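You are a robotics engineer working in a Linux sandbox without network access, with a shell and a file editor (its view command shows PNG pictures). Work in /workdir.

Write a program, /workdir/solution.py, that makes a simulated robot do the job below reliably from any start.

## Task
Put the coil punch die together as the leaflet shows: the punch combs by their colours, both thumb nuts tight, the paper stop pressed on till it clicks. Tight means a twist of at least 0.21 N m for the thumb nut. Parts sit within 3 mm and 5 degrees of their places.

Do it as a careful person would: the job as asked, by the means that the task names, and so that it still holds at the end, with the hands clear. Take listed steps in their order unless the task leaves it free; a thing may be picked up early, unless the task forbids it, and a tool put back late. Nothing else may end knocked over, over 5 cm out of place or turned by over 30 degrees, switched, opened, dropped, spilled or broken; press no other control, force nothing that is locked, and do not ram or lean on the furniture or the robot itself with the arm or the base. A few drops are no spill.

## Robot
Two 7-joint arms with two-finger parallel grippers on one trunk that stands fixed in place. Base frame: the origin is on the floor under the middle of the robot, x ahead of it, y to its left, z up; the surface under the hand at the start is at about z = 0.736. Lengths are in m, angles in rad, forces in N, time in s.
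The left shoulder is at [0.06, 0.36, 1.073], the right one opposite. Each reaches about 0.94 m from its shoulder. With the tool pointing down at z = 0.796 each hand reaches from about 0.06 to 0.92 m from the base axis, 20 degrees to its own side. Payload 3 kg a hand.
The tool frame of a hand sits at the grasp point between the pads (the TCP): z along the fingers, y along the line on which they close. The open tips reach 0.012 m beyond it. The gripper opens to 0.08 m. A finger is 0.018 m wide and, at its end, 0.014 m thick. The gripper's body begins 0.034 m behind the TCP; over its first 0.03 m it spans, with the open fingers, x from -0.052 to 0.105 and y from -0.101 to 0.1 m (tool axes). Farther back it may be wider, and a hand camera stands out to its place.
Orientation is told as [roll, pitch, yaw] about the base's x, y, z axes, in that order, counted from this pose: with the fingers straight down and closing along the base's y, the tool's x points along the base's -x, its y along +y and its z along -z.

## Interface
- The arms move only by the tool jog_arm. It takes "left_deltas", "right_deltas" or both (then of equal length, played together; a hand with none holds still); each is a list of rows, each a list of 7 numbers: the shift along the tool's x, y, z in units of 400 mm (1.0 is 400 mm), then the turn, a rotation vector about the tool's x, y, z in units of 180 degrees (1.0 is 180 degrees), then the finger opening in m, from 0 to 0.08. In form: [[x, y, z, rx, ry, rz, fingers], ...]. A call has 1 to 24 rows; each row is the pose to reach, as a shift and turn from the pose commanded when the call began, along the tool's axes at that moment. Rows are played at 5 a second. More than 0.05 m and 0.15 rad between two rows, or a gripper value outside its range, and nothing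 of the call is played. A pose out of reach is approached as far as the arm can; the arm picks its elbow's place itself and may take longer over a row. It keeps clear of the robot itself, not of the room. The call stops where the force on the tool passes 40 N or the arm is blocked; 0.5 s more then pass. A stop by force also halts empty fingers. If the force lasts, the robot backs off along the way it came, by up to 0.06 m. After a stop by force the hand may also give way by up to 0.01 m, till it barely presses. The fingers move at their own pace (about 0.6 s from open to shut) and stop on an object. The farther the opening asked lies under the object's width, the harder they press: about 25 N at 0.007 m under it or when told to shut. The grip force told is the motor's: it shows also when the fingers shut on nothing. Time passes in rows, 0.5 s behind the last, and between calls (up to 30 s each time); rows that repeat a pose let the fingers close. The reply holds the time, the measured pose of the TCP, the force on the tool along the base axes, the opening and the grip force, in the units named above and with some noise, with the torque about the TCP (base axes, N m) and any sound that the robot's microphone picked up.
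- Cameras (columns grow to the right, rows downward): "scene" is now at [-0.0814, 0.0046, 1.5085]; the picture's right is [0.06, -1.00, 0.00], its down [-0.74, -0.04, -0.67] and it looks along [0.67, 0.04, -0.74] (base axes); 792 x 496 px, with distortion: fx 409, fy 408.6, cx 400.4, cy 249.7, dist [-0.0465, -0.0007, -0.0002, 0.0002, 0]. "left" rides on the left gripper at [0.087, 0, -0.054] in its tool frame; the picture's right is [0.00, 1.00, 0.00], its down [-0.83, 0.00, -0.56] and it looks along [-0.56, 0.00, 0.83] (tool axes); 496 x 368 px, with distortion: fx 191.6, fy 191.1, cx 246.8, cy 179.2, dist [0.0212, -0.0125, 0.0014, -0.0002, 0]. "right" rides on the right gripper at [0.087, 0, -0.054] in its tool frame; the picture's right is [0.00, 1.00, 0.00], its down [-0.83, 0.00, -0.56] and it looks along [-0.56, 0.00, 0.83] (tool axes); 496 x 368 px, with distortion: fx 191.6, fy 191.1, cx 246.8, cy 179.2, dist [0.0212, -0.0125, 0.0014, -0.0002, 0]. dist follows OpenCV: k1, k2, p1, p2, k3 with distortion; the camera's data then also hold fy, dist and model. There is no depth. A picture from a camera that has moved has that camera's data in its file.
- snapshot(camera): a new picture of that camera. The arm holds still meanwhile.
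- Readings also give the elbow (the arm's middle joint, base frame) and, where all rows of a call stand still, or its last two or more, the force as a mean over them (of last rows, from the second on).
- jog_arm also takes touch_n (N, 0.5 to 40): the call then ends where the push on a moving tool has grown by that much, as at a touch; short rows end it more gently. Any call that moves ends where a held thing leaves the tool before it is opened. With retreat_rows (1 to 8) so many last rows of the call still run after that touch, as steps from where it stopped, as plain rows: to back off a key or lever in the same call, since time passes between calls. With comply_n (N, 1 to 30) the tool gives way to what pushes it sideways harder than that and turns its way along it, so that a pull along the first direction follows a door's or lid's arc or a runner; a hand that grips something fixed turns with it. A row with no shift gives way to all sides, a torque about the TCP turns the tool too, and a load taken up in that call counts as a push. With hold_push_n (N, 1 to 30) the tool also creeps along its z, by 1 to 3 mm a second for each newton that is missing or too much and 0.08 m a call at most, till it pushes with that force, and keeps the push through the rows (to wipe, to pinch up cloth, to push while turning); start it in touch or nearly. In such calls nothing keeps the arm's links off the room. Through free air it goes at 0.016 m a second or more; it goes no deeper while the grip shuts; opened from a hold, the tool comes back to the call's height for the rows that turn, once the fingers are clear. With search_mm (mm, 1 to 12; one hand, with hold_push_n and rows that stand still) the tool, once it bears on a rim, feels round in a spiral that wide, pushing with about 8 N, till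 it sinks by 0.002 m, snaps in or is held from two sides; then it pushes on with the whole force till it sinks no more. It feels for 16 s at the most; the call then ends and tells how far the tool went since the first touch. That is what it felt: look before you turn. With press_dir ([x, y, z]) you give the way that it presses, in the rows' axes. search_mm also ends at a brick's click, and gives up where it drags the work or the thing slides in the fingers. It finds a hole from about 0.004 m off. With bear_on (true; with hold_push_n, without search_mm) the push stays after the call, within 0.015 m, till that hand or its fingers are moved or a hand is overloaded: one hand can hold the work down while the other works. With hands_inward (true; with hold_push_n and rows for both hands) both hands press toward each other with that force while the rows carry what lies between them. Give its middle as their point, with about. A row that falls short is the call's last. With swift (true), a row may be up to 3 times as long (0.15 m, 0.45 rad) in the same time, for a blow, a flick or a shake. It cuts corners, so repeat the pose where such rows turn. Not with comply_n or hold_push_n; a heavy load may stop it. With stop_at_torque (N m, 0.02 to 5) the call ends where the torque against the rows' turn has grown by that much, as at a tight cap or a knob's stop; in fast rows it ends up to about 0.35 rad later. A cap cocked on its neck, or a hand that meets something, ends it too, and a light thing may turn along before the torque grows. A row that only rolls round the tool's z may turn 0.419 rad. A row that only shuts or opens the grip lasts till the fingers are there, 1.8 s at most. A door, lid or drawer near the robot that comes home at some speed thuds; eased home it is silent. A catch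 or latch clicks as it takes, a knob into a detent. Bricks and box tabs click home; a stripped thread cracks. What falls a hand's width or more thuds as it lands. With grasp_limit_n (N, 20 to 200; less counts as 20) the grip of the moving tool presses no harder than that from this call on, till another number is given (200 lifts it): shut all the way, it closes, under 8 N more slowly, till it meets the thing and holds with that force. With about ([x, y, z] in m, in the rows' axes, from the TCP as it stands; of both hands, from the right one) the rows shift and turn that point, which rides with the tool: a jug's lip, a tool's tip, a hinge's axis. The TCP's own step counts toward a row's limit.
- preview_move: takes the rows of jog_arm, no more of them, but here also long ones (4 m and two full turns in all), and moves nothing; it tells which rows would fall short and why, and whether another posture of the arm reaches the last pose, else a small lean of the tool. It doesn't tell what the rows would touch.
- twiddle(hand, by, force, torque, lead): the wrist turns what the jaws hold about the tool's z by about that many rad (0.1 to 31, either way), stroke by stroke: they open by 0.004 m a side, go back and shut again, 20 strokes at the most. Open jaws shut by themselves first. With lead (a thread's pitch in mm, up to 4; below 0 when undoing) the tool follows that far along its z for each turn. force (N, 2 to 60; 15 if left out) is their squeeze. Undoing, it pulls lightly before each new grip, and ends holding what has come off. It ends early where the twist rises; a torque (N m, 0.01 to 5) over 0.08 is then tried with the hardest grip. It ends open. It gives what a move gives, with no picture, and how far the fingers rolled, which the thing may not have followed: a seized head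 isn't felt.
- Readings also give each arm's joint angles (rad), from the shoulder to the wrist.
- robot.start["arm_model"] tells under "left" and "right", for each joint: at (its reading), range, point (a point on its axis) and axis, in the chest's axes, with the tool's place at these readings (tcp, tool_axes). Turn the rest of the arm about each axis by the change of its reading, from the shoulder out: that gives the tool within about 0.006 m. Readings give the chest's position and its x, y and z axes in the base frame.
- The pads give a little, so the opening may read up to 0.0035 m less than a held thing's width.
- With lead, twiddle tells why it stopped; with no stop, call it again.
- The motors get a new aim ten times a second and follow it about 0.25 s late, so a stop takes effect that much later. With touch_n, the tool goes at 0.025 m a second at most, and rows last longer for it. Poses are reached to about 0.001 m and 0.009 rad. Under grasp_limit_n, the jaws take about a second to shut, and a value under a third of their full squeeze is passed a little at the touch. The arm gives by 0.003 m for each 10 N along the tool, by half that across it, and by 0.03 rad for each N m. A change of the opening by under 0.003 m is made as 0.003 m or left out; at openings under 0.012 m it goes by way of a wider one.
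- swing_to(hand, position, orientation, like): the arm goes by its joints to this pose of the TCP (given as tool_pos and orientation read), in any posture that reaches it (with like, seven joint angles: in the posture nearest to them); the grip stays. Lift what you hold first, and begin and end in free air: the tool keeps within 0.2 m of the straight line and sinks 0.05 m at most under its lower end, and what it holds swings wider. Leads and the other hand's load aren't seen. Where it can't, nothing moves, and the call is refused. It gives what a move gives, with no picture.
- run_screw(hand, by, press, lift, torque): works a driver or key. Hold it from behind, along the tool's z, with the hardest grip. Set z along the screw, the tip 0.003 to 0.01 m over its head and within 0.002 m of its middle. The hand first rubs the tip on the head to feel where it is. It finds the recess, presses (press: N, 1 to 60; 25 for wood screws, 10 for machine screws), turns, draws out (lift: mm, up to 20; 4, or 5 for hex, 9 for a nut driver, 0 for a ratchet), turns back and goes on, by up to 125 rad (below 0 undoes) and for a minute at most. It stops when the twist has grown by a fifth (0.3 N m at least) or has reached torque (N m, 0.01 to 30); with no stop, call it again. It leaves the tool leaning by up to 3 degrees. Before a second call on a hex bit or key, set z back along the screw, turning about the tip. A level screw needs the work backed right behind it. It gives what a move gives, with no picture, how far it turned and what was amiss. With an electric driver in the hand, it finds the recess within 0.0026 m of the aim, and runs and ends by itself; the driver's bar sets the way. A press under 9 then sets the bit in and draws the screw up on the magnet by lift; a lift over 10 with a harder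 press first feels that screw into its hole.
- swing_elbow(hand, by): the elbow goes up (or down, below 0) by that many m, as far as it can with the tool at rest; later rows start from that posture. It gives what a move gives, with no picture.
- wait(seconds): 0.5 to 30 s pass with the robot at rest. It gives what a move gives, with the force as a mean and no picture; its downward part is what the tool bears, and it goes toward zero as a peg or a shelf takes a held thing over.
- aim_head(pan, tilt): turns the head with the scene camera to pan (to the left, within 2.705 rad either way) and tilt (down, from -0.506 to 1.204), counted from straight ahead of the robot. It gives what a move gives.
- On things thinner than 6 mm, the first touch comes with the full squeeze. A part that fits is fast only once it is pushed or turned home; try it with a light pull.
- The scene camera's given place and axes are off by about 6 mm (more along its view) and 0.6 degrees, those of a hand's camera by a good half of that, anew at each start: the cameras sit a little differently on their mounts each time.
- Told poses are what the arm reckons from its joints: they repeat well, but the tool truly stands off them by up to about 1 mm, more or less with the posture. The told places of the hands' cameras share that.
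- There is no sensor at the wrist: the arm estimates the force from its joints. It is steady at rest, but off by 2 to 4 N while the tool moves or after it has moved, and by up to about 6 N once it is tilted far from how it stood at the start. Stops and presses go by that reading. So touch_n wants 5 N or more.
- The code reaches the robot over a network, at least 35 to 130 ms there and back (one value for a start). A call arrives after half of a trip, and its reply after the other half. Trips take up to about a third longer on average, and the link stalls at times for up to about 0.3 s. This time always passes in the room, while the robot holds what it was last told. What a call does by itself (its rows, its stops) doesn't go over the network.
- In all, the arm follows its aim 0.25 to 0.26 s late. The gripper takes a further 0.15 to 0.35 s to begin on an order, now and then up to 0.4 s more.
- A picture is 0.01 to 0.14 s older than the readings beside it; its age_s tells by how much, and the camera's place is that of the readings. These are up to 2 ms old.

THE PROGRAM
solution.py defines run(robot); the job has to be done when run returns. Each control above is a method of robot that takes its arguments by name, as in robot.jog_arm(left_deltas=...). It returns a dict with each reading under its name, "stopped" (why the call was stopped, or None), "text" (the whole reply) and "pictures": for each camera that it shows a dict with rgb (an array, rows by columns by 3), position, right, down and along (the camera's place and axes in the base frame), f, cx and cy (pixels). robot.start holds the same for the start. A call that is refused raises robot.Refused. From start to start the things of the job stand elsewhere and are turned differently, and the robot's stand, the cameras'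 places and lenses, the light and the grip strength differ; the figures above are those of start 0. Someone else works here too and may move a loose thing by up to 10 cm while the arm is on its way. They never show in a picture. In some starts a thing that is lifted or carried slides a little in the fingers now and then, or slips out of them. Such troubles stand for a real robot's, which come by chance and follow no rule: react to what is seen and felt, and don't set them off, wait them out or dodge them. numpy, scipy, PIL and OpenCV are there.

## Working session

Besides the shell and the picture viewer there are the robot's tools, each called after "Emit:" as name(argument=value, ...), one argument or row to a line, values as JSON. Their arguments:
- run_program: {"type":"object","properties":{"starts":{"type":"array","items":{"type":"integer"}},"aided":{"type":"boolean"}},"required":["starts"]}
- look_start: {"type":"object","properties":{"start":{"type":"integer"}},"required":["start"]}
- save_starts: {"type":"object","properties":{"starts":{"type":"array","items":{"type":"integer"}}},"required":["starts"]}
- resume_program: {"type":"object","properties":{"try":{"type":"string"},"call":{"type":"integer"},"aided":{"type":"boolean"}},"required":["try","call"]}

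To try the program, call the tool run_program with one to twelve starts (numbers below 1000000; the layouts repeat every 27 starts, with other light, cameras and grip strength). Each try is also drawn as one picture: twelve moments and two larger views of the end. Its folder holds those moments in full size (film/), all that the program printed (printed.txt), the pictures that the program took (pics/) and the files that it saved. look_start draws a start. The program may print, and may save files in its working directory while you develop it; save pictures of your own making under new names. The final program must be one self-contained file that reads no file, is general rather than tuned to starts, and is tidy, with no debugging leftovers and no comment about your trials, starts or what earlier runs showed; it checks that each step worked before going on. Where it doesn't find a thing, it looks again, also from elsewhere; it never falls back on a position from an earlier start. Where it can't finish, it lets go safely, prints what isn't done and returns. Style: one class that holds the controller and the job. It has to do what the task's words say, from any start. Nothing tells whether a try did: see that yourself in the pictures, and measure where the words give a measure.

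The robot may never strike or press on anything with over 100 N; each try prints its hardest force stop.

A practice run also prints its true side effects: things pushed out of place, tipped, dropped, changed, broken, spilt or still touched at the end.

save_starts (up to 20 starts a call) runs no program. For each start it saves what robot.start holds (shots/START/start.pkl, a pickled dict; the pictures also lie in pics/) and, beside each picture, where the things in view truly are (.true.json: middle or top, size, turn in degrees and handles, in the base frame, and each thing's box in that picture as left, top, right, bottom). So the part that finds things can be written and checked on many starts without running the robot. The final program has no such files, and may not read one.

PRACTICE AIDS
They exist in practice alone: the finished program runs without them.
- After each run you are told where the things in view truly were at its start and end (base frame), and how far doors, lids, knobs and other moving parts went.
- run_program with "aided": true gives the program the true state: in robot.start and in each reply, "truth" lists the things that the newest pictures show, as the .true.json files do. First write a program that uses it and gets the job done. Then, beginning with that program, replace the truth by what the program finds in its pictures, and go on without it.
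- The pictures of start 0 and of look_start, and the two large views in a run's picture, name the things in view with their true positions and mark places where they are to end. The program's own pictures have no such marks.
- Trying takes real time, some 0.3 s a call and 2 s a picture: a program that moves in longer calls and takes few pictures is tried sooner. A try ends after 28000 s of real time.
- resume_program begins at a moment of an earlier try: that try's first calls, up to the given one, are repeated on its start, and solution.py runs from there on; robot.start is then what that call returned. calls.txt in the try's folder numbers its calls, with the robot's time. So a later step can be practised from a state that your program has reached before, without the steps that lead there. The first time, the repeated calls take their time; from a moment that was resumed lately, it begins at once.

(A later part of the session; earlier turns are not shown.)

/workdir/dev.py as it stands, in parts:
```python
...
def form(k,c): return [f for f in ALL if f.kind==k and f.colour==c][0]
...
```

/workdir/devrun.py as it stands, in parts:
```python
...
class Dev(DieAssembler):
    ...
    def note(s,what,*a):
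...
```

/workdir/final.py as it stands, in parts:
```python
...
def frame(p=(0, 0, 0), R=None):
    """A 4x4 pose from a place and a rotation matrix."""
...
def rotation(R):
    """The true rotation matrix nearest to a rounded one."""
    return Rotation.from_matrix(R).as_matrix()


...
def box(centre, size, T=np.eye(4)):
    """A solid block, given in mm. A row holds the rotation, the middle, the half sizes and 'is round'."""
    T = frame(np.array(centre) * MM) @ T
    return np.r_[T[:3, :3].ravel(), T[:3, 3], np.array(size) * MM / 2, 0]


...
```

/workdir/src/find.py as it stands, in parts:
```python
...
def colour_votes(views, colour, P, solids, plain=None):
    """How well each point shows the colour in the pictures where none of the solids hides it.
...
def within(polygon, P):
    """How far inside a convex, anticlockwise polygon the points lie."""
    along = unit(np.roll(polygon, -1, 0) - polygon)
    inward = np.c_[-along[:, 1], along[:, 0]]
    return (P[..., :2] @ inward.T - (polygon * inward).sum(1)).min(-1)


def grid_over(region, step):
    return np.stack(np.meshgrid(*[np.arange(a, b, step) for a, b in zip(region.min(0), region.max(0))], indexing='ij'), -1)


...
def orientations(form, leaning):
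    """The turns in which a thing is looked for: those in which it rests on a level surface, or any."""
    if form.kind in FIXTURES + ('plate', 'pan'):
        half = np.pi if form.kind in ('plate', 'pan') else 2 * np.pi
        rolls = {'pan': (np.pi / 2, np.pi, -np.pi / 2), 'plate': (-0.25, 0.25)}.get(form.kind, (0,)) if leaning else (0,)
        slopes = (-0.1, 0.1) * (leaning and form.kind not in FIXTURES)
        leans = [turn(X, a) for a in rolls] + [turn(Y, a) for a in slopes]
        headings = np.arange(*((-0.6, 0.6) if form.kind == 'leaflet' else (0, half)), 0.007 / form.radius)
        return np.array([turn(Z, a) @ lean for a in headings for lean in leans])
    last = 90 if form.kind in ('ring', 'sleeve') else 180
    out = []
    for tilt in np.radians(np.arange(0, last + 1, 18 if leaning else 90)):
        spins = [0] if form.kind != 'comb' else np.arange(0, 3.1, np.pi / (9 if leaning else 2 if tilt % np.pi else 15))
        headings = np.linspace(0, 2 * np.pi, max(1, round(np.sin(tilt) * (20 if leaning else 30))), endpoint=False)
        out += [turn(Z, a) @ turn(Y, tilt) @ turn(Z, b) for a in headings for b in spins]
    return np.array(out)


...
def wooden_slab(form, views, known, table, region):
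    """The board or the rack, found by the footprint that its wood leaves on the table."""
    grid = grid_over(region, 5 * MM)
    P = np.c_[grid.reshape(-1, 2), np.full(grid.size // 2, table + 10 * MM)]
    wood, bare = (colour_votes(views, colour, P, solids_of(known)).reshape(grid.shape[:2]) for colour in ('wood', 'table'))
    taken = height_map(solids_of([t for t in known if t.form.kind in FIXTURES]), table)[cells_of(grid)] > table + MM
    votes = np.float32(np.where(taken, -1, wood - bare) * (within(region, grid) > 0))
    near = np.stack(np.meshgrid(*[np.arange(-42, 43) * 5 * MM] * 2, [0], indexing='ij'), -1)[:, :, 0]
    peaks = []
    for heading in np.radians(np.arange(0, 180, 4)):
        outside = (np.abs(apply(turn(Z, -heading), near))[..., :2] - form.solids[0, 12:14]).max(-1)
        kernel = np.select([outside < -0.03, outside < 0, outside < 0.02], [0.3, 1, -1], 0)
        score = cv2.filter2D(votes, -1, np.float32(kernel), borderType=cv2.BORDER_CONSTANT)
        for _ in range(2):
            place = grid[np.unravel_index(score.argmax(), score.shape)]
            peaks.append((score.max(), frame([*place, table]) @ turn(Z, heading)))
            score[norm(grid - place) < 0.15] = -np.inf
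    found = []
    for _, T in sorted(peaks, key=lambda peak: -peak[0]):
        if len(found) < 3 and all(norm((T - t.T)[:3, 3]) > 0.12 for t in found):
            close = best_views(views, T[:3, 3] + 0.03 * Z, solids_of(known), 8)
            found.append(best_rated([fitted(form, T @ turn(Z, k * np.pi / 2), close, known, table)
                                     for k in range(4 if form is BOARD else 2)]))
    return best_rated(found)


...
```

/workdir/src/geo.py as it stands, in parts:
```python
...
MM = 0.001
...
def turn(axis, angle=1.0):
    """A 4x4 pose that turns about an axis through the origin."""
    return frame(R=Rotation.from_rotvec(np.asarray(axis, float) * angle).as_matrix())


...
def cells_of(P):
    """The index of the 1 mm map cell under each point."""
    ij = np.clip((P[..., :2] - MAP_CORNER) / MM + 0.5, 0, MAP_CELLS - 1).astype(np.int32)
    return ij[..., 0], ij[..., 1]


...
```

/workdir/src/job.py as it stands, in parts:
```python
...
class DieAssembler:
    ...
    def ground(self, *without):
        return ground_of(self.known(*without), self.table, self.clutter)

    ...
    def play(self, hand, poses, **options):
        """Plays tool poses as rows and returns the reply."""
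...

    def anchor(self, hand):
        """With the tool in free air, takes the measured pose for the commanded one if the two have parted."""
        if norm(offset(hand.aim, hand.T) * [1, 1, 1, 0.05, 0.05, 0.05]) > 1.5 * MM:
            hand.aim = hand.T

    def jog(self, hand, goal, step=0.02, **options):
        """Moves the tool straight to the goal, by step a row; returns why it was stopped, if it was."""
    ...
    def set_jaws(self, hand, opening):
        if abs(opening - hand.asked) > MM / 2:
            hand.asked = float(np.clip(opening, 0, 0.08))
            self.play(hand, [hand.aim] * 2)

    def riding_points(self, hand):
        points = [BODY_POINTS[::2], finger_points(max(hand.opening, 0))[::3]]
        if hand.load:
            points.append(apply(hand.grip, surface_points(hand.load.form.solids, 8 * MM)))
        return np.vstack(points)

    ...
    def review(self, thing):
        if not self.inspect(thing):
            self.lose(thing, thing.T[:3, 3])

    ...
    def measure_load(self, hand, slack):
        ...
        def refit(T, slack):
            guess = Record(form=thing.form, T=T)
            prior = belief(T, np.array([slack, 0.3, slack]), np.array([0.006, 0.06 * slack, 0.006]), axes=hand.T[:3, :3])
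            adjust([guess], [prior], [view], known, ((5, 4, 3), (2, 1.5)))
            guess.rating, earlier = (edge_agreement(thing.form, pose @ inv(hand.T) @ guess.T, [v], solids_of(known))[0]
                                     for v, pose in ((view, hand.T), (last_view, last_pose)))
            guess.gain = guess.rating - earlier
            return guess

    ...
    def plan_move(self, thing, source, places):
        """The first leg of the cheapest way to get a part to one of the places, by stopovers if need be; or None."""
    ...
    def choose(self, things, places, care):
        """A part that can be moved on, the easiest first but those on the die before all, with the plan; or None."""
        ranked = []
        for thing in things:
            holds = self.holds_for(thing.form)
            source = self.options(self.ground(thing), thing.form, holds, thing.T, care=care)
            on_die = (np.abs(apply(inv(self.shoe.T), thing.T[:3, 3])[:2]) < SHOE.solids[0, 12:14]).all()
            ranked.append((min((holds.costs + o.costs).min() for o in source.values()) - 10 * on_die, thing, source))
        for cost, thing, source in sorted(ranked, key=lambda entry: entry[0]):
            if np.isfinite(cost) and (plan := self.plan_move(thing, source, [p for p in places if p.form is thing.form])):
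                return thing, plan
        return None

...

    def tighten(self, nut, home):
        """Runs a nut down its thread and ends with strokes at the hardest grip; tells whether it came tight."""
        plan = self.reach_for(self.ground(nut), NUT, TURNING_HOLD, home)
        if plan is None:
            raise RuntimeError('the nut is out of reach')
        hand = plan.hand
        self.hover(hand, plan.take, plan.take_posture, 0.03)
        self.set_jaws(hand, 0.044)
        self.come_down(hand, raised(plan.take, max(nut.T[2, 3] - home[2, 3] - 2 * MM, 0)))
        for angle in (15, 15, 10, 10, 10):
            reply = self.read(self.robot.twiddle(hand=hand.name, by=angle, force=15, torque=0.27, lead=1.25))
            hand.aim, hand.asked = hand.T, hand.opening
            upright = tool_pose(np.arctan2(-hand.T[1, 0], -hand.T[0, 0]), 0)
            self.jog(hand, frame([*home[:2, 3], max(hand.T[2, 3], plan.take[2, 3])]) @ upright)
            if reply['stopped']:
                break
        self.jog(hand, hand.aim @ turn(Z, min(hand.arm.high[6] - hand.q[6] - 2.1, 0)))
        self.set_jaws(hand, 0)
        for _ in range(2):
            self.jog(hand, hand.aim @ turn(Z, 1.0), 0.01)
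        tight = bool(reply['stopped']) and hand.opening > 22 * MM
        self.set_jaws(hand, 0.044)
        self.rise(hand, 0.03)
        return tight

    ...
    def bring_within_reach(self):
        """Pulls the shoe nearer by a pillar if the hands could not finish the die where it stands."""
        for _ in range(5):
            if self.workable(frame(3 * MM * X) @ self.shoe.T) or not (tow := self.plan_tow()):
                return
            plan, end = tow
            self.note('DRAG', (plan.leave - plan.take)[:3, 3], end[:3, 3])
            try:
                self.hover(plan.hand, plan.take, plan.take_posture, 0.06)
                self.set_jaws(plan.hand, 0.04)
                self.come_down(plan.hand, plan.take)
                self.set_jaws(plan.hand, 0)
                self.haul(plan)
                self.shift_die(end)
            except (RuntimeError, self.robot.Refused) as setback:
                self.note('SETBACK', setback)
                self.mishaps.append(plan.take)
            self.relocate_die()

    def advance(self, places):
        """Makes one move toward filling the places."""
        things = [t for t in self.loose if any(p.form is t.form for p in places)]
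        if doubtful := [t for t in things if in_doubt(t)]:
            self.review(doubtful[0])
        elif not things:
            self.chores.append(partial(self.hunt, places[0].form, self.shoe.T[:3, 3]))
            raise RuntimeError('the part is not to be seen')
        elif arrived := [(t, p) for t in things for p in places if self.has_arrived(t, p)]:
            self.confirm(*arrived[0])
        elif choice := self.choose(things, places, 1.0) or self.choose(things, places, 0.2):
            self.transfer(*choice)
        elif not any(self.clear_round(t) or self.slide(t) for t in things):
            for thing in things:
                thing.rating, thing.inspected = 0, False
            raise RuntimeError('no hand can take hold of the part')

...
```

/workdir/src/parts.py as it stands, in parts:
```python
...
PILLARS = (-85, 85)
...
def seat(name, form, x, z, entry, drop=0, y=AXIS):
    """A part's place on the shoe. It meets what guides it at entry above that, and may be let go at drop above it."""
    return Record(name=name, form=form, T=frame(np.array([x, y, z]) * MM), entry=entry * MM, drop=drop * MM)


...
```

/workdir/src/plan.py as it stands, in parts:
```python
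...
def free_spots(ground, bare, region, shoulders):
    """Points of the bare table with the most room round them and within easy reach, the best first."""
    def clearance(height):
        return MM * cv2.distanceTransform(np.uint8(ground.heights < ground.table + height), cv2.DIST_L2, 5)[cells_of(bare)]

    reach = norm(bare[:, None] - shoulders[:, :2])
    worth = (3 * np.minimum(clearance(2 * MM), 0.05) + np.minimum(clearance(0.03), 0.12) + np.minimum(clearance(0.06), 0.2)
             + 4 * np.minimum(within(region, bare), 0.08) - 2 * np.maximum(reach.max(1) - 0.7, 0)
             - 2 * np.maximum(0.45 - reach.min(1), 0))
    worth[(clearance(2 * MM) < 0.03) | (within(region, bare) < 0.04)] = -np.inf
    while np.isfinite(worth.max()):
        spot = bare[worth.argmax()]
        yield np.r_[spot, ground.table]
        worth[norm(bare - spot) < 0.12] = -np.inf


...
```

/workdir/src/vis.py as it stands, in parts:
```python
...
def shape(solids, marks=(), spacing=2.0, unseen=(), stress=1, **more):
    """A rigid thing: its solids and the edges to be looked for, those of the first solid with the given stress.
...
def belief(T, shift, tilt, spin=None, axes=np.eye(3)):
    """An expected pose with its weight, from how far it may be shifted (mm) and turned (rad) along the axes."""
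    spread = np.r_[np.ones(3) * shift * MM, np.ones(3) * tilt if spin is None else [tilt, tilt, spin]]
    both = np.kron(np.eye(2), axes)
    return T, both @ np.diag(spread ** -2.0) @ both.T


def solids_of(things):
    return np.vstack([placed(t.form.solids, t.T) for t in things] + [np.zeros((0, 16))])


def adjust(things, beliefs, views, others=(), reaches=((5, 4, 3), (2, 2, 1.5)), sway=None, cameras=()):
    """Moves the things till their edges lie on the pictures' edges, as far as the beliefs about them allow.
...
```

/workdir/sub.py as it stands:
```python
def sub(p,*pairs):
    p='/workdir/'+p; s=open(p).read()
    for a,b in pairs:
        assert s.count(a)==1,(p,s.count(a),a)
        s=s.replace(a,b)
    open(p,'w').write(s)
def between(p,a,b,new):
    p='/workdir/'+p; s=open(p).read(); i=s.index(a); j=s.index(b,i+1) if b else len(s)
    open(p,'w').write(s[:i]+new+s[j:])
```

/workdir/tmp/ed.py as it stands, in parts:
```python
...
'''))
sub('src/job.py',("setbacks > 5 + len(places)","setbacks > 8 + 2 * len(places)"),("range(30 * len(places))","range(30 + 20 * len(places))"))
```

```bash
cd /workdir && export OMP_NUM_THREADS=1 && python - <<'E'
from sub import *
sub('src/job.py',
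("""        self.jog(hand, hand.aim @ turn(Z, min(hand.arm.high[6] - hand.q[6] - 2.1, 0)))
        self.set_jaws(hand, 0)
        for _ in range(2):
            self.jog(hand, hand.aim @ turn(Z, 1.0), 0.01)
        tight = bool(reply['stopped']) and hand.opening > 22 * MM
""","""        self.jog(hand, hand.aim @ turn(Z, min(hand.arm.high[6] - hand.q[6] - 2.6, 0)))
        idle = self.roll(hand, 7)
        self.set_jaws(hand, 0)
        twists = self.roll(hand, 28)
        self.note('twist', idle.round(2), (twists - np.median(idle[2:])).round(2), self.robot.last[hand.name + '_gripper_force'], hand.opening)
        tight = bool(reply['stopped']) and hand.opening > 22 * MM
"""),
("""    def tighten(self, nut, home):
""","""    def roll(self, hand, steps):
        \"\"\"Rolls the tool clockwise in small steps; returns the twist against it after each.\"\"\"
        return np.array([self.play(hand, [hand.aim @ turn(Z, 0.07)])[hand.name + '_torque'][2] for _ in range(steps)])

    def tighten(self, nut, home):
"""),
("""        elif not any(self.clear_round""","""        elif unchecked := [t for t in things if not t.inspected]:
            self.review(unchecked[0])
        elif not any(self.clear_round"""),
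("""                self.note('SETBACK', setback)
                self.mishaps""","""                self.note('SETBACK', setback)
                print('Setback while pulling the shoe nearer:', setback)
                self.mishaps"""),
("""                self.note('SETBACK', setback)
                setbacks += 1""","""                self.note('SETBACK', setback)
                print(f'Setback with the {places[0].form.kind}: {setback}')
                setbacks += 1"""),
("""            prior = belief(T, np.array([slack, 0.3, slack]), np.array([0.006, 0.06 * slack, 0.006]), axes=hand.T[:3, :3])
            adjust([guess], [prior], [view], known, ((5, 4, 3), (2, 1.5)))
""","""            shifts, turns = np.array([slack, 0.3, slack]), np.array([0.006, 0.06 * slack, 0.006])
            adjust([guess], [belief(T, shifts, turns, axes=hand.T[:3, :3])], [view], known, ((5, 4, 3), (2, 1.5)))
"""),
("""            if np.isfinite(cost) and (plan := self.plan_move(thing, source, [p for p in places if p.form is thing.form])):
""","""            own = [place for place in places if place.form is thing.form]
            if np.isfinite(cost) and (plan := self.plan_move(thing, source, own)):
"""))
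sub('src/plan.py',
("""        return MM * cv2.distanceTransform(np.uint8(ground.heights < ground.table + height), cv2.DIST_L2, 5)[cells_of(bare)]
""","""        lower = np.uint8(ground.heights < ground.table + height)
        return MM * cv2.distanceTransform(lower, cv2.DIST_L2, 5)[cells_of(bare)]
"""),
("""    worth = (3 * np.minimum(clearance(2 * MM), 0.05) + np.minimum(clearance(0.03), 0.12) + np.minimum(clearance(0.06), 0.2)
             + 4 * np.minimum(within(region, bare), 0.08) - 2 * np.maximum(reach.max(1) - 0.7, 0)
             - 2 * np.maximum(0.45 - reach.min(1), 0))
""","""    worth = (3 * np.minimum(clearance(2 * MM), 0.05) + np.minimum(clearance(0.03), 0.12)
             + np.minimum(clearance(0.06), 0.2) + 4 * np.minimum(within(region, bare), 0.08)
             - 2 * np.maximum(reach.max(1) - 0.7, 0) - 2 * np.maximum(0.45 - reach.min(1), 0))
"""))
sub('src/find.py',
("""    return np.stack(np.meshgrid(*[np.arange(a, b, step) for a, b in zip(region.min(0), region.max(0))], indexing='ij'), -1)
""","""    ranges = [np.arange(low, high, step) for low, high in zip(region.min(0), region.max(0))]
    return np.stack(np.meshgrid(*ranges, indexing='ij'), -1)
"""),
("""    wood, bare = (colour_votes(views, colour, P, solids_of(known)).reshape(grid.shape[:2]) for colour in ('wood', 'table'))
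""","""    wood, bare = (colour_votes(views, colour, P, solids_of(known)).reshape(grid.shape[:2])
                  for colour in ('wood', 'table'))
"""))
E
python build.py; cat src/geo.py src/vis.py src/kin.py
```

```text
2302 lines; long: [450, 467, 640, 803]
unknown attrs set()
unused []
anchor undefined set() unused {'self'}
riding_points undefined set() unused {'self'}
tighten undefined set() unused {'twists', 'idle'}
import itertools
from functools import partial
from types import SimpleNamespace as Record

import cv2
import numpy as np
from scipy.linalg import block_diag
from scipy.spatial.transform import Rotation

X, Y, Z = np.eye(3)
MM = 0.001


# ---------------------------------------------------------------- geometry

def frame(p=(0, 0, 0), R=None):
    """A 4x4 pose from a place and a rotation matrix."""
    T = np.eye(4)
    T[:3, 3] = p
    if R is not None:
        T[:3, :3] = R
    return T


def turn(axis, angle=1.0):
    """A 4x4 pose that turns about an axis through the origin."""
    return frame(R=Rotation.from_rotvec(np.asarray(axis, float) * angle).as_matrix())


def inv(T):
    return frame(-T[:3, :3].T @ T[:3, 3], T[:3, :3].T)


def apply(T, P):
    return np.asarray(P) @ T[:3, :3].T + T[:3, 3]


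def norm(v):
    return np.sqrt(np.einsum('...i,...i->...', v, v))


def unit(v):
    return v / np.maximum(norm(v), 1e-12)[..., None]


def rotvec(R):
    return Rotation.from_matrix(R).as_rotvec()


def rotation(R):
    """The true rotation matrix nearest to a rounded one."""
    return Rotation.from_matrix(R).as_matrix()


def nudged(T, step):
    """The pose shifted by step[:3] and turned about its own origin by step[3:], both in outer axes."""
    return frame(T[:3, 3] + step[:3], Rotation.from_rotvec(step[3:]).as_matrix() @ T[:3, :3])


def offset(A, B):
    """The step that takes pose A to pose B."""
    return np.r_[B[:3, 3] - A[:3, 3], rotvec(B[:3, :3] @ A[:3, :3].T)]


def spokes(count, shift=0.0):
    """Level unit vectors all round."""
    angles = (np.arange(count) + shift) * 2 * np.pi / count
    return np.c_[np.cos(angles), np.sin(angles), 0 * angles]


def box(centre, size, T=np.eye(4)):
    """A solid block, given in mm. A row holds the rotation, the middle, the half sizes and 'is round'."""
    T = frame(np.array(centre) * MM) @ T
    return np.r_[T[:3, :3].ravel(), T[:3, 3], np.array(size) * MM / 2, 0]


def rod(centre, diameter, length):
    """A solid cylinder along z, given in mm."""
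    return np.r_[box(centre, (diameter, diameter, length))[:-1], 1]


def placed(solids, T):
    out = np.array(solids, float).reshape(-1, 16)
    out[:, :9] = (T[:3, :3] @ out[:, :9].reshape(-1, 3, 3)).reshape(-1, 9)
    out[:, 9:12] = apply(T, out[:, 9:12])
    return out


def corners(solid):
    """The corners of a block, or points round the rims of a rod."""
    around = spokes(16) if solid[15] else np.array([[1, 1, 0], [1, -1, 0], [-1, 1, 0], [-1, -1, 0]])
    return (np.vstack([around + Z, around - Z]) * solid[12:15]) @ solid[:9].reshape(3, 3).T + solid[9:12]


def inside_axes(solids, P):
    """The points in the axes of each solid: 3 x solids x points."""
    axes = solids[:, :9].reshape(-1, 3, 3).transpose(2, 0, 1)
    return axes @ P.T - (axes * solids[:, 9:12]).sum(-1, keepdims=True)


def distance(solids, P):
    """Signed distance from each solid to each point: solids x points."""
    L = inside_axes(solids, P)
    q = np.abs(L) - solids[:, 12:15].T[..., None]
    rounds = solids[:, 15] > 0
    q[0, rounds] = np.hypot(L[0, rounds], L[1, rounds]) - solids[rounds, 12:13]
    q[1, rounds] = -1
    return np.sqrt((np.maximum(q, 0) ** 2).sum(0)) + np.minimum(q.max(0), 0)


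def first_hits(solids, eye, P, slack=0.0):
    """The share of the way from the eye to each point at which it enters a solid; infinite where it doesn't."""
    if not len(P):
        return np.zeros(0)
    line = P.mean(0) - eye
    along = np.clip((solids[:, 9:12] - eye) @ line / (line @ line), 0, 1)
    gap = norm(eye + along[:, None] * line - solids[:, 9:12])
    solids = solids[gap < norm(P - eye - line).max() + norm(solids[:, 12:15])]
    start = inside_axes(solids, eye[None])
    way = inside_axes(solids, P) - start + 1e-12
    half = np.maximum(solids[:, 12:15].T[..., None] - slack, 0.1 * MM)
    t1, t2 = (-half - start) / way, (half - start) / way
    enter, leave = np.minimum(t1, t2), np.maximum(t1, t2)
    rounds = solids[:, 15] > 0
    a, d = start[:2, rounds], way[:2, rounds]
    dd, ad = (d * d).sum(0), (a * d).sum(0)
    root = ad ** 2 - dd * ((a * a).sum(0) - half[0, rounds] ** 2)
    root = np.where(root > 0, np.sqrt(np.abs(root)), -1.0)
    enter[0, rounds], leave[0, rounds] = (-ad - root) / dd, (-ad + root) / dd
    enter, leave = np.maximum(enter.max(0), 0), leave.min(0)
    return np.where(enter < leave, enter, np.inf).min(0, initial=np.inf)


def hidden(solids, P, eye, slack=0.25 * MM):
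    """Which of the points lie behind one of the solids, seen from the eye."""
    return first_hits(solids, eye, P, slack) < 1


# ---------------------------------------------------------------- the table top as a map of heights

MAP_CORNER = np.array([0.25, -0.7])
MAP_CELLS = np.array([900, 1550])


def cells_of(P):
    """The index of the 1 mm map cell under each point."""
    ij = np.clip((P[..., :2] - MAP_CORNER) / MM + 0.5, 0, MAP_CELLS - 1).astype(np.int32)
    return ij[..., 0], ij[..., 1]


def height_map(solids, table):
    """The height of the topmost surface in each map cell."""
    heights = np.full(MAP_CELLS, table, np.float32)
    for s in solids:
        (i0, i1), (j0, j1) = ((k.min(), k.max() + 1) for k in cells_of(corners(s)))
        P = np.stack(np.meshgrid(np.arange(i0, i1) * MM + MAP_CORNER[0], np.arange(j0, j1) * MM + MAP_CORNER[1],
                                 indexing='ij'), -1)
        P = np.c_[P.reshape(-1, 2), np.full(P.size // 2, s[11])]
        tops = s[11] + 100 * (1 - first_hits(s[None], s[9:12] + 100 * Z, P)).reshape(i1 - i0, j1 - j0)
        heights[i0:i1, j0:j1] = np.maximum(heights[i0:i1, j0:j1], tops)
    return heights


def widened(heights, radius):
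    """The map with all that stands on it grown sideways by a radius in mm."""
    outline = cv2.MORPH_ELLIPSE if radius < 6 else cv2.MORPH_RECT
    return cv2.dilate(heights, cv2.getStructuringElement(outline, (2 * radius + 1,) * 2))


# ---------------------------------------------------------------- shapes and their edges
# An edge row holds: place, direction, the normals of its two faces, their widths, 'shows only as an outline',
# and how telling the point is for a first search.

def box_edges(half, spacing):
    rows = []
    for k, sa, sb in itertools.product(range(3), (-1, 1), (-1, 1)):
        a, b, E = (k + 1) % 3, (k + 2) % 3, np.eye(3)
        span = half[k] - min(2 * MM, half[k] / 2)
        count = int(np.clip(2 * span / spacing + 1, 2, 40))
        rows += [np.r_[s * E[k] + sa * half[a] * E[a] + sb * half[b] * E[b], E[k], sa * E[a], sb * E[b],
                       2 * half[b], 2 * half[a], 0, count ** -0.7] for s in np.linspace(-span, span, count)]
    return np.array(rows)


def rod_edges(half, spacing):
    radius, count = half[0], 12 if half[0] < 3 * MM else 28
    sides = zip(spokes(count), spokes(count, -0.5), spokes(count, 0.5))
    heights = np.linspace(-1, 1, max(2, int(2 * half[2] / spacing))) * (half[2] - MM)
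    rows = [np.r_[radius * out + h * Z, Z, before, after, 1, 1, 1, min(0.25, radius * 100)]
            for out, before, after in sides for h in heights]
    if radius > 2 * MM:
        rows += [np.r_[radius * out + k * half[2] * Z, np.cross(Z, out), k * Z, out, 2 * radius, 2 * half[2], 0, 0.2]
                 for out in spokes(int(2 * np.pi * radius / spacing)) for k in (-1, 1)]
    return np.array(rows)


def hole(centre, diameter, facing=1):
    """The edge rows of a bore's mouth, given in mm."""
    return np.array([np.r_[(centre + diameter / 2 * out) * MM, np.cross(Z, out), facing * Z, facing * Z, 1, 1, 0,
                           0.2 if diameter > 5 else 1e-4] for out in spokes(max(8, int(diameter * 2)))])


def stroke(start, end, spacing, facing=Z):
    """The edge rows of a straight line on a face, given in mm."""
    start, end = np.array(start, float), np.array(end, float)
    count = int(norm(end - start) / spacing) + 1
    return np.array([np.r_[(start + (k + 0.5) / count * (end - start)) * MM, unit(end - start), facing, facing,
                           1, 1, 0, 0.05] for k in range(count)])


def placed_edges(edges, T):
    out = np.array(edges)
    out[:, :12] = (out[:, :12].reshape(-1, 4, 3) @ T[:3, :3].T).reshape(-1, 12)
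    out[:, :3] += T[:3, 3]
    return out


def shape(solids, marks=(), spacing=2.0, unseen=(), stress=1, **more):
    """A rigid thing: its solids and the edges to be looked for, those of the first solid with the given stress.

    Unseen solids block views and hands only.
    """
    edges = []
    for s in solids:
        rows = rod_edges(s[12:15], min(spacing, 2.5) * MM) if s[15] else box_edges(s[12:15], spacing * MM)
        edges.append(placed_edges(rows, frame(s[9:12], s[:9].reshape(3, 3))))
    edges[0][:, 15] *= stress
    every, edges = np.array([*solids, *unseen]), np.vstack([*edges, *marks])
    edges = edges[distance(every, edges[:, :3] + 0.3 * MM * (edges[:, 6:9] + edges[:, 9:12])).min(0) > -0.25 * MM]
    hull = np.vstack([corners(s) for s in every])
    order = np.argsort(np.random.default_rng(0).exponential(1 / edges[:, 15]))
    return Record(solids=every, edges=edges[order], hull=hull, radius=norm(hull).max(), **more)


def joined(base, parts):
    """A thing and the parts that sit on it as one thing."""
    members = [(t.form, inv(base.T) @ t.T) for t in (base, *parts)]
    form = Record(**vars(base.form))
    form.solids = np.vstack([placed(f.solids, T) for f, T in members])
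    form.edges = np.vstack([placed_edges(f.edges, T) for f, T in members])
    return Record(form=form, T=base.T)


def facing_eye(edges, eyes):
    """For eyes in a shape's axes: how squarely each edge's two faces are seen, and whether the edge shows."""
    facing = np.stack([eyes @ n.T - (n * edges[:, :3]).sum(1) for n in (edges[:, 6:9], edges[:, 9:12])], -1)
    facing /= norm(eyes)[:, None, None]
    return facing, np.where(edges[:, 14] > 0, facing[..., 0] * facing[..., 1] < 0, np.maximum(*facing.T).T > 0.05)


def seen_edges(form, T, view, others):
    """The edge points of a shape at pose T that this view can show, in the shape's axes, and their trust."""
    eye = view.T[:3, 3]
    own_eye = apply(inv(T), eye)
    facing, shows = (a[0] for a in facing_eye(form.edges, own_eye[None]))
    width = facing * form.edges[:, 12:14] * view.focal / norm(own_eye)
    trust = np.where(((width > 0.4) & (width < 3)).any(1) & (form.edges[:, 14] == 0), 0.25, 1.0)
    world = apply(T, form.edges[:, :3])
    shows[shows] = in_picture(view, *project(view, world[shows]))
    shows[shows] = ~hidden(view.robot, world[shows], eye, -1.5 * MM)
    shows[shows] = ~hidden(np.vstack([placed(form.solids, T), others]), world[shows], eye)
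    return form.edges[shows, :3], form.edges[shows, 3:6], trust[shows]


# ---------------------------------------------------------------- pictures

def project(view, P):
    """Pixels of base-frame points, and the points in the camera's axes."""
    C = (P - view.T[:3, 3]) @ view.T[:3, :3]
    return C[..., :2] / np.maximum(C[..., 2:], 1e-3) * view.focal + view.centre, C


def rays(view, uv):
    return unit(np.concatenate([(uv - view.centre) / view.focal, np.ones_like(uv[..., :1])], -1) @ view.T[:3, :3].T)


def in_picture(view, uv, C, border=5):
    within = (uv > border) & (uv < view.size - 1 - border)
    return (C[..., 2] > 0.02) & within[..., 0] & within[..., 1]


def sample(image, uv, how=cv2.INTER_LINEAR):
    """The image's values at any array of pixels; zero outside it."""
    count = uv.size // 2
    width = 64 if count < 100000 else 4096
    grid = np.zeros((count // width + 1, width, 2), np.float32)
    grid.reshape(-1, 2)[:count] = uv.reshape(-1, 2)
    out = cv2.remap(image, grid, None, how)
    return out.reshape((-1,) + image.shape[2:])[:count].reshape(uv.shape[:-1] + image.shape[2:])


def edge_normals(view, P, D):
    """Pixels of edge points, the edges' normals there, and how the pixels' shift along them follows the points."""
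    uv, C = project(view, P)
    xy, d = C[..., :2] / C[..., 2:], D @ view.T[:3, :3]
    along = unit(d[..., :2] - xy * d[..., 2:])
    n = np.stack([-along[..., 1], along[..., 0]], -1)
    slope = np.concatenate([n, -(n * xy).sum(-1, keepdims=True)], -1) * view.focal / C[..., 2:]
    return uv, n, slope @ view.T[:3, :3].T


def find_edges(view, uv, n, reach):
    """How far along its normal the picture's edge lies from each pixel, and how clear that edge is (0 to 1)."""
    steps = np.arange(-reach - 1, reach + 1.01, 0.5)
    line = uv[:, None] + steps[:, None] * n[:, None]
    gx, gy = sample(view.gx, line, cv2.INTER_CUBIC), sample(view.gy, line, cv2.INTER_CUBIC)
    nx, ny = n[:, :1, None], n[:, 1:, None]
    change, aslant = norm(gx * nx + gy * ny), norm(gx * ny - gy * nx)
    strength = (np.maximum(change - aslant, 0) * sample(view.gain, line))[:, 1:-1]
    before, mid, after = change[:, :-2], change[:, 1:-1], change[:, 2:]
    worth = np.sqrt(strength) * ((mid >= before) & (mid > after)) * np.exp(-0.5 * (steps[1:-1] / reach) ** 2)
    rows, best = np.arange(len(uv)), worth.argmax(1)
    before, mid, after, strength = (a[rows, best] for a in (before, mid, after, strength))
    shift = steps[1:-1][best] + 0.25 * np.clip((after - before) / np.maximum(2 * mid - before - after, 1e-9), -1, 1)
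    return shift, (worth[rows, best] > 0) * strength ** 2 / (strength ** 2 + 9)


def pixel_grid(view, step):
    return np.stack(np.meshgrid(*[np.arange((step - 1) / 2, k, step) for k in view.size]), -1)


def make_view(picture, camera, robot):
    """A picture made ready for measuring; robot holds the solids of the arms as they stood."""
    rgb = picture['rgb'].astype(np.float32) / 255
    told = frame(picture['position'], rotation(np.array([picture[k] for k in ('right', 'down', 'along')]).T))
    view = Record(camera=camera, focal=float(picture['f']), centre=np.array([picture['cx'], picture['cy']]),
                  size=np.array(rgb.shape[1::-1]), told=told, T=told @ camera.error, robot=robot, maps={})
    lens, ideal = (np.array([[view.focal, 0, picture['cx']], [0, fy, picture['cy']], [0, 0, 1]])
                   for fy in (picture.get('fy', view.focal), view.focal))
    grid = cv2.initUndistortRectifyMap(lens, np.array(picture.get('dist', np.zeros(5)), float), None, ideal,
                                       tuple(view.size), cv2.CV_32FC1)
    rgb = np.clip(cv2.remap(rgb, *grid, cv2.INTER_CUBIC, borderMode=cv2.BORDER_REPLICATE), 0.005, None)
    uv, eye = pixel_grid(view, 4), view.T[:3, 3]
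    covered = hidden(robot, eye + rays(view, uv).reshape(-1, 3), eye, -1.5 * MM).reshape(uv.shape[:2])
    view.clear = 1 - cv2.resize(np.float32(covered), tuple(view.size))
    if camera.name == 'scene':
        white = 0.75 * np.median(rgb[rgb.min(-1) >= np.percentile(rgb.min(-1), 85)], 0)
    else:
        hand = rgb[cv2.erode(1 - view.clear, np.ones((15, 15))) > 0.9]
        white = np.median(hand[hand.min(-1) >= np.median(hand.min(-1))], 0)
    light = cv2.GaussianBlur((rgb / white) ** 2.2, (0, 0), 0.6)
    view.rgb = light ** (1 / 2.2)
    view.gx, view.gy = (cv2.Sobel(light, cv2.CV_32F, k, 1 - k, ksize=3) / 8 for k in (1, 0))
    view.gain = (norm(light) + 0.03) ** -0.55
    view.gain /= np.median(norm(view.gx) * view.gain)
    return view


def grain(view, blur):
    """A map of the picture's edges: their direction as a doubled angle (two channels), and where it is clear."""
    if blur not in view.maps:
        xx, yy, xy = ((a * b).sum(-1) * view.gain ** 2 for a, b in ((view.gx, view.gx), (view.gy, view.gy),
                                                                     (view.gx, view.gy)))
        power = xx + yy
        scale = view.clear / (np.sqrt(power * cv2.dilate(power, np.ones((5, 5)))) + 25)
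        view.maps[blur] = np.dstack([cv2.GaussianBlur(a * scale, (0, 0), blur) * (1 + blur / 2)
                                     for a in (xx - yy, 2 * xy)] + [view.clear])
    return view.maps[blur]


# ---------------------------------------------------------------- fitting shapes to pictures

def belief(T, shift, tilt, spin=None, axes=np.eye(3)):
    """An expected pose with its weight, from how far it may be shifted (mm) and turned (rad) along the axes."""
    spread = np.r_[np.ones(3) * shift * MM, np.ones(3) * tilt if spin is None else [tilt, tilt, spin]]
    both = np.kron(np.eye(2), axes)
    return T, both @ np.diag(spread ** -2.0) @ both.T


def solids_of(things):
    return np.vstack([placed(t.form.solids, t.T) for t in things] + [np.zeros((0, 16))])


def adjust(things, beliefs, views, others=(), reaches=((5, 4, 3), (2, 2, 1.5)), sway=None, cameras=()):
    """Moves the things till their edges lie on the pictures' edges, as far as the beliefs about them allow.

    sway tells for each view by how many mm it may be out of its place; the cameras' mounts are fitted as well.
    """
    sway = np.zeros(len(views)) if sway is None else np.ones(len(views)) * sway
    swayed = np.zeros((len(views), 6))
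    first_view, first_camera = 6 * len(things), 6 * (len(things) + len(views))
    size = first_camera + 6 * len(cameras)
    for group in reaches:
        around = [solids_of([o for o in (*things, *others) if o is not t]) for t in things]
        sights = [(i, j, *seen_edges(t.form, t.T, v, around[i])) for i, t in enumerate(things)
                  for j, v in enumerate(views)]
        for reach in group:
            pulls = [(offset(t.T, T), weight) for t, (T, weight) in zip(things, beliefs)]
            pulls += [(-now, belief(None, s + 1e-3, (s + 1e-3) * 0.003)[1]) for now, s in zip(swayed, sway)]
            pulls += [(offset(c.error, np.eye(4)), belief(None, 6, 0.01)[1]) for c in cameras]
            held, blocks = block_diag(*[weight for _, weight in pulls]), []
            for i, j, P, D, trust in sights:
                if len(P):
                    T, view = things[i].T, views[j]
                    P = apply(T, P)
                    uv, n, slope = edge_normals(view, P, D @ T[:3, :3].T)
                    shift, clear = find_edges(view, uv, n, reach)
                    of_view = -np.c_[slope, np.cross(P - view.T[:3, 3], slope)]
                    J, at = [slope, np.cross(P - T[:3, 3], slope), of_view], [6 * i, first_view + 6 * j]
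                    for k, camera in enumerate(cameras):
                        if camera is view.camera:
                            J.append(of_view @ np.kron(np.eye(2), view.told[:3, :3]))
                            at.append(first_camera + 6 * k)
                    blocks.append((np.hstack(J), (np.array(at)[:, None] + np.arange(6)).ravel(), shift,
                                   clear * trust * 2 / np.sqrt(1 + len(P) / 100)))
            step = np.zeros(size)
            for width in (reach, 0.4 * reach, 0.25 * reach):
                H, g = held.copy(), held @ np.concatenate([way for way, _ in pulls])
                for J, at, shift, weight in blocks:
                    weighted = J.T * (weight / (1 + ((shift - J @ step[at]) / width) ** 2) ** 2)
                    H[np.ix_(at, at)] += weighted @ J
                    g[at] += weighted @ shift
                step = np.linalg.solve(H, g)
            step = step.reshape(-1, 6)
            for t, move in zip(things, step):
                t.T = nudged(t.T, move)
            for camera, move in zip(cameras, step[first_camera // 6:]):
                camera.error = nudged(camera.error, move)
            swayed += step[len(things):len(things) + len(views)]
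            for view, move, s in zip(views, swayed, sway):
                if s or cameras:
                    view.T = nudged(view.told @ view.camera.error, move)


def edge_agreement(form, T, views, others):
    """The share of a shape's visible edges that the pictures show, and how many edge points were in view."""
    hits = count = 0
    for view in views:
        P, D, trust = seen_edges(form, T, view, others)
        if len(P):
            shift, clear = find_edges(view, *edge_normals(view, apply(T, P), D @ T[:3, :3].T)[:2], 1.5)
            hits += (trust * clear * np.exp(-0.5 * (shift / 0.6) ** 2)).sum()
            count += trust.sum()
    return hits / (count + 5), count


def sweep(form, turns, places, views, blur, points=60):
    """How well a shape's edges suit the pictures, for each of its turns (poses) at each of the places."""
    hits, count = np.zeros((2, len(places), len(turns)), np.float32)
    for view in views:
        eyes = np.einsum('nji,nj->ni', turns[:, :3, :3], view.T[:3, 3] - places.mean(0) - turns[:, :3, 3])
        shows = facing_eye(form.edges, eyes)[1]
        shows[:, 0] |= ~shows.any(1)
        which, row = np.nonzero(shows & (shows.cumsum(1) <= points))
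        P, D = (np.einsum('nij,nj->ni', turns[which, :3, :3], form.edges[row, k:k + 3]) for k in (0, 3))
        P += turns[which, :3, 3]
        n = edge_normals(view, P + places.mean(0), D)[1]
        doubled = np.float32([n[:, 0] ** 2 - n[:, 1] ** 2, 2 * n[:, 0] * n[:, 1]])
        starts = np.searchsorted(which, np.arange(len(turns)))
        lens = np.array([[view.focal, 0, view.centre[0]], [0, view.focal, view.centre[1]], [0, 0, 1]]) @ view.T[:3, :3].T
        A, B = np.float32(lens @ P.T), np.float32((places - view.T[:3, 3]) @ lens.T)
        chunk = max(1, 200000 // len(P))
        for k in range(0, len(places), chunk):
            u, v, w = A[:, None] + B[k:k + chunk].T[:, :, None]
            w = np.maximum(w, 1e-3)
            found = sample(grain(view, blur), np.stack([u / w, v / w], -1), cv2.INTER_NEAREST)
            hits[k:k + chunk] += np.add.reduceat(found[..., 0] * doubled[0] + found[..., 1] * doubled[1], starts, 1)
            count[k:k + chunk] += np.add.reduceat(found[..., 2], starts, 1)
    return hits / (count + points / 2)


# ---------------------------------------------------------------- the robot's own shape

DOWN = frame(R=np.diag([-1.0, 1.0, -1.0]))
LENS = frame([0.087, 0, -0.054], Rotation.from_matrix([[0, -0.827, -0.562], [1, 0, 0], [0, -0.562, 0.827]]).as_matrix())
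PALM = np.array([box((0, 0, -44), (40, 204, 20)), box((0, 0, -82), (52, 204, 56)), box((-40, 0, -61), (25, 35, 37))])
CAMERA_BODY = np.array([box((90, 0, -64), (27, 28, 27), turn(Y, -0.6)), box((55, 0, -81), (56, 12, 12), turn(Y, -0.35))])
TRUNK = box((-110, 0, 1100), (200, 200, 1000))
WRIST = np.array([rod((0, 0, -190), 92, 160), box((0, -60, -133), (50, 64, 46))])


def finger_solids(opening):
    inner = opening / MM / 2
    return np.array([solid for s in (-1, 1) for solid in (
        box((0, s * (inner + 7), 3), (18, 14, 18)), box((0, s * (inner + 14), -11), (19, 11, 26), turn(X, s * 0.5)),
        box((0, s * (inner + 19), -27), (21, 14, 16)))])


def surface_points(solids, spacing):
    """Points that cover the surfaces of the solids, edges and corners included."""
    out = []
    for s in solids:
        half = s[12:15]
        G = np.stack(np.meshgrid(*[np.linspace(-h, h, int(np.ceil(2 * h / spacing)) + 1) for h in half]), -1)
        G = G[(np.abs(G) > half - 1e-9).any(-1)]
        if s[15]:
            G[:, :2] *= (np.abs(G[:, :2]).max(1) / np.maximum(norm(G[:, :2]), 1e-9))[:, None]
        out.append(G @ s[:9].reshape(3, 3).T + s[9:12])
    out = np.vstack(out)
    return out[distance(np.asarray(solids), out).min(0) > -0.5 * MM]


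BODY_POINTS = np.vstack([surface_points(PALM[:1], 8 * MM), surface_points(np.vstack([PALM[1:], WRIST]), 16 * MM),
                         surface_points(np.vstack([PALM[2:], CAMERA_BODY]), 8 * MM)])
FINGER_POINTS = surface_points(finger_solids(0.02), 4.7 * MM)


def finger_points(opening):
    return FINGER_POINTS + np.sign(FINGER_POINTS[:, 1:2]) * Y * (opening - 0.02) / 2


def make_arm(model, chest):
    """One arm's joint axes and tool pose in the base frame, at the model's readings."""
    axes = unit(np.array(model['axis']) @ chest[:3, :3].T)
    points = apply(chest, model['point'])
    cross = np.array([np.cross(np.eye(3), a) for a in axes])
    tool = chest @ frame(model['tcp'], Rotation.from_matrix(np.array(model['tool_axes']).T).as_matrix())
    low, high = np.array(model['range']).T + [[0.15, 0.1, 0.15, 0.58, 0.15, 0.12, 0.15], [-0.12] * 7]
    return Record(at=np.array(model['at']), axes=axes, points=points, cross=cross, tool=tool, low=low, high=high)


def forward(arm, q):
    """For rows of joint angles: the tool poses, and the joints' points and axes."""
    T = np.tile(np.eye(4), (len(q), 1, 1))
    points, axes = np.empty((2, len(q), 7, 3))
    for j in range(7):
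        points[:, j], axes[:, j] = T[:, :3, :3] @ arm.points[j] + T[:, :3, 3], T[:, :3, :3] @ arm.axes[j]
        angle = (q[:, j] - arm.at[j])[:, None, None]
        T[:, :3, :3] = T[:, :3, :3] @ (np.eye(3) + np.sin(angle) * arm.cross[j]
                                       + (1 - np.cos(angle)) * (arm.cross[j] @ arm.cross[j]))
        T[:, :3, 3] = points[:, j] - T[:, :3, :3] @ arm.points[j]
    return T @ arm.tool, points, axes


ARM_SPAN = 0.714
EASY_JOINTS = np.array([0.0, 0.3, 0.0, 1.8, 0.0, 0.9, -0.8])
JOINT_UNEASE = np.array([0.25, 0.1, 0.7, 0.0, 0.25, 0.1, 0.08])


def inverse(arm, goals, q, easing=0.5, rounds=36):
    """Joint angles that reach the goal poses, found from the rows q, and whether they do."""
    q = np.array(q, float)
    low, high = arm.low, arm.high
    for k in range(rounds):
        T, points, axes = forward(arm, q)
        miss = np.c_[goals[:, :3, 3] - T[:, :3, 3], 0.3 * rotvec(goals[:, :3, :3] @ T[:, :3, :3].transpose(0, 2, 1))]
        if k == rounds - 1 or (k > 2 and not easing and np.abs(miss).max() < 1e-4):
            break
        J = np.concatenate([np.cross(axes, T[:, None, :3, 3] - points), 0.3 * axes], -1)
        wish = easing * (k < rounds - 8) * JOINT_UNEASE * (EASY_JOINTS - q)
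        J *= np.where((q <= low) | (q >= high), 0.15, 1.0)[..., None] if k % 3 else 1.0
        rest = miss - (wish[:, None] @ J)[:, 0]
        step = wish + (J @ np.linalg.solve(J.transpose(0, 2, 1) @ J + 1e-4 * np.eye(6), rest[..., None]))[..., 0]
        q = np.clip(q + step * np.minimum(1, 0.5 / (np.abs(step).max(1, keepdims=True) + 1e-9)), low, high)
    return q, norm(miss) < 0.7 * MM


def unease(arm, q):
    """How awkward postures are: far from an easy one, or near the joints' ends, above all with the arm stretched."""
    tight = np.maximum(0.3 - np.minimum(q - arm.low, arm.high - q), 0)
    return (q - EASY_JOINTS) ** 2 @ JOINT_UNEASE + tight ** 2 @ [8, 8, 8, 25, 8, 8, 8]


LINK_RADII = np.array([0.085] * 3 + [0.08] + [0.07] * 4 + [0.065, 0.06, 0.055])


def link_balls(arm, q):
    """Middles of balls that cover the arm from the upper arm to the wrist: postures x balls x 3."""
    T, points, _ = forward(arm, q)
    shoulder, elbow, wrist = points[:, 1], points[:, 3], points[:, 5]
    flange = T[:, :3, 3] - 0.207 * T[:, :3, 2]
    return np.stack([shoulder + s * (elbow - shoulder) for s in (0.4, 0.7, 1.0)]
                    + [elbow + s * (wrist - elbow) for s in (0.2, 0.4, 0.6, 0.8, 1.0)]
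                    + [(wrist + flange) / 2, flange, flange + 0.04 * T[:, :3, 2]], 1)


def between(a, b, diameter):
    """A solid cylinder from one point to another."""
    R = Rotation.align_vectors([unit(b - a)], [Z])[0].as_matrix()
    return placed(rod((0, 0, 0), diameter, norm(b - a) / MM), frame((a + b) / 2, R))[0]


def arm_solids(arm, q, T, opening):
    """The solids of an arm and its hand that can come in a camera's way."""
    joints = forward(arm, q[None])[1][0]
    links = [between(joints[1], joints[3], 150), between(joints[3], joints[5], 130),
             between(joints[5], apply(T, -0.207 * Z), 110)]
    return np.vstack([links, placed(np.vstack([finger_solids(opening), PALM, WRIST]), T)])
```

```bash
cd /workdir && export OMP_NUM_THREADS=1 && python - <<'E'
from sub import *
sub('src/vis.py',
("""        lens = np.array([[view.focal, 0, view.centre[0]], [0, view.focal, view.centre[1]], [0, 0, 1]]) @ view.T[:3, :3].T
""","""        lens = np.c_[view.focal * X, view.focal * Y, np.r_[view.centre, 1]] @ view.T[:3, :3].T
"""))
sub('src/kin.py',
("""LENS = frame([0.087, 0, -0.054], Rotation.from_matrix([[0, -0.827, -0.562], [1, 0, 0], [0, -0.562, 0.827]]).as_matrix())
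""","""LENS = frame([0.087, 0, -0.054], rotation([[0, -0.827, -0.562], [1, 0, 0], [0, -0.562, 0.827]]))
"""),
("""CAMERA_BODY = np.array([box((90, 0, -64), (27, 28, 27), turn(Y, -0.6)), box((55, 0, -81), (56, 12, 12), turn(Y, -0.35))])
""","""CAMERA_BODY = np.array([box((90, 0, -64), (27, 28, 27), turn(Y, -0.6)),
                        box((55, 0, -81), (56, 12, 12), turn(Y, -0.35))])
"""),
("Rotation.from_matrix(np.array(model['tool_axes']).T).as_matrix()","rotation(np.array(model['tool_axes']).T)"))
sub('src/job.py',
("    def anchor(self, hand):","    @staticmethod\n    def anchor(hand):"),
("    def riding_points(self, hand):","    @staticmethod\n    def riding_points(hand):"))
sub('src/geo.py',
("import itertools\n",'''"""Puts the coil punch die together.

Every thing is a rigid shape whose edges are fitted to the pictures. Holds, postures and paths are chosen against a map
of the table's heights. Each part is lowered by touch, and counts as seated only once a picture shows it at its place.
Poses are 4x4 matrices in the base frame.
"""
import itertools
'''))
E
python build.py; awk 'length>120' final.py
```

```text
2311 lines; long: [647, 810]
unknown attrs set()
unused []
tighten undefined set() unused {'idle', 'twists'}
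         [seat('thumb nut', NUT, x, 106.7, 15, 6) for x in PILLARS], [seat('paper stop', STOP, -72.7, 36.3, 14, 3, -31)]]
        rolls = {'pan': (np.pi / 2, np.pi, -np.pi / 2), 'plate': (-0.25, 0.25)}.get(form.kind, (0,)) if leaning else (0,)
```

```bash
cd /workdir && export OMP_NUM_THREADS=1 && python - <<'E'
from sub import *
sub('src/parts.py',("for x in PILLARS], [seat('paper stop'","for x in PILLARS],\n         [seat('paper stop'"))
sub('src/find.py',("""{'pan': (np.pi / 2, np.pi, -np.pi / 2), 'plate': (-0.25, 0.25)}.get(form.kind, (0,)) if leaning else (0,)""","""{'pan': (np.pi / 2, np.pi, -np.pi / 2), 'plate': (-0.25, 0.25)} if leaning else {}"""),
("[turn(X, a) for a in rolls]","[turn(X, a) for a in rolls.get(form.kind, (0,))]"))
E
python build.py
```

```text
2312 lines; long: []
unknown attrs set()
unused []
tighten undefined set() unused {'twists', 'idle'}
```

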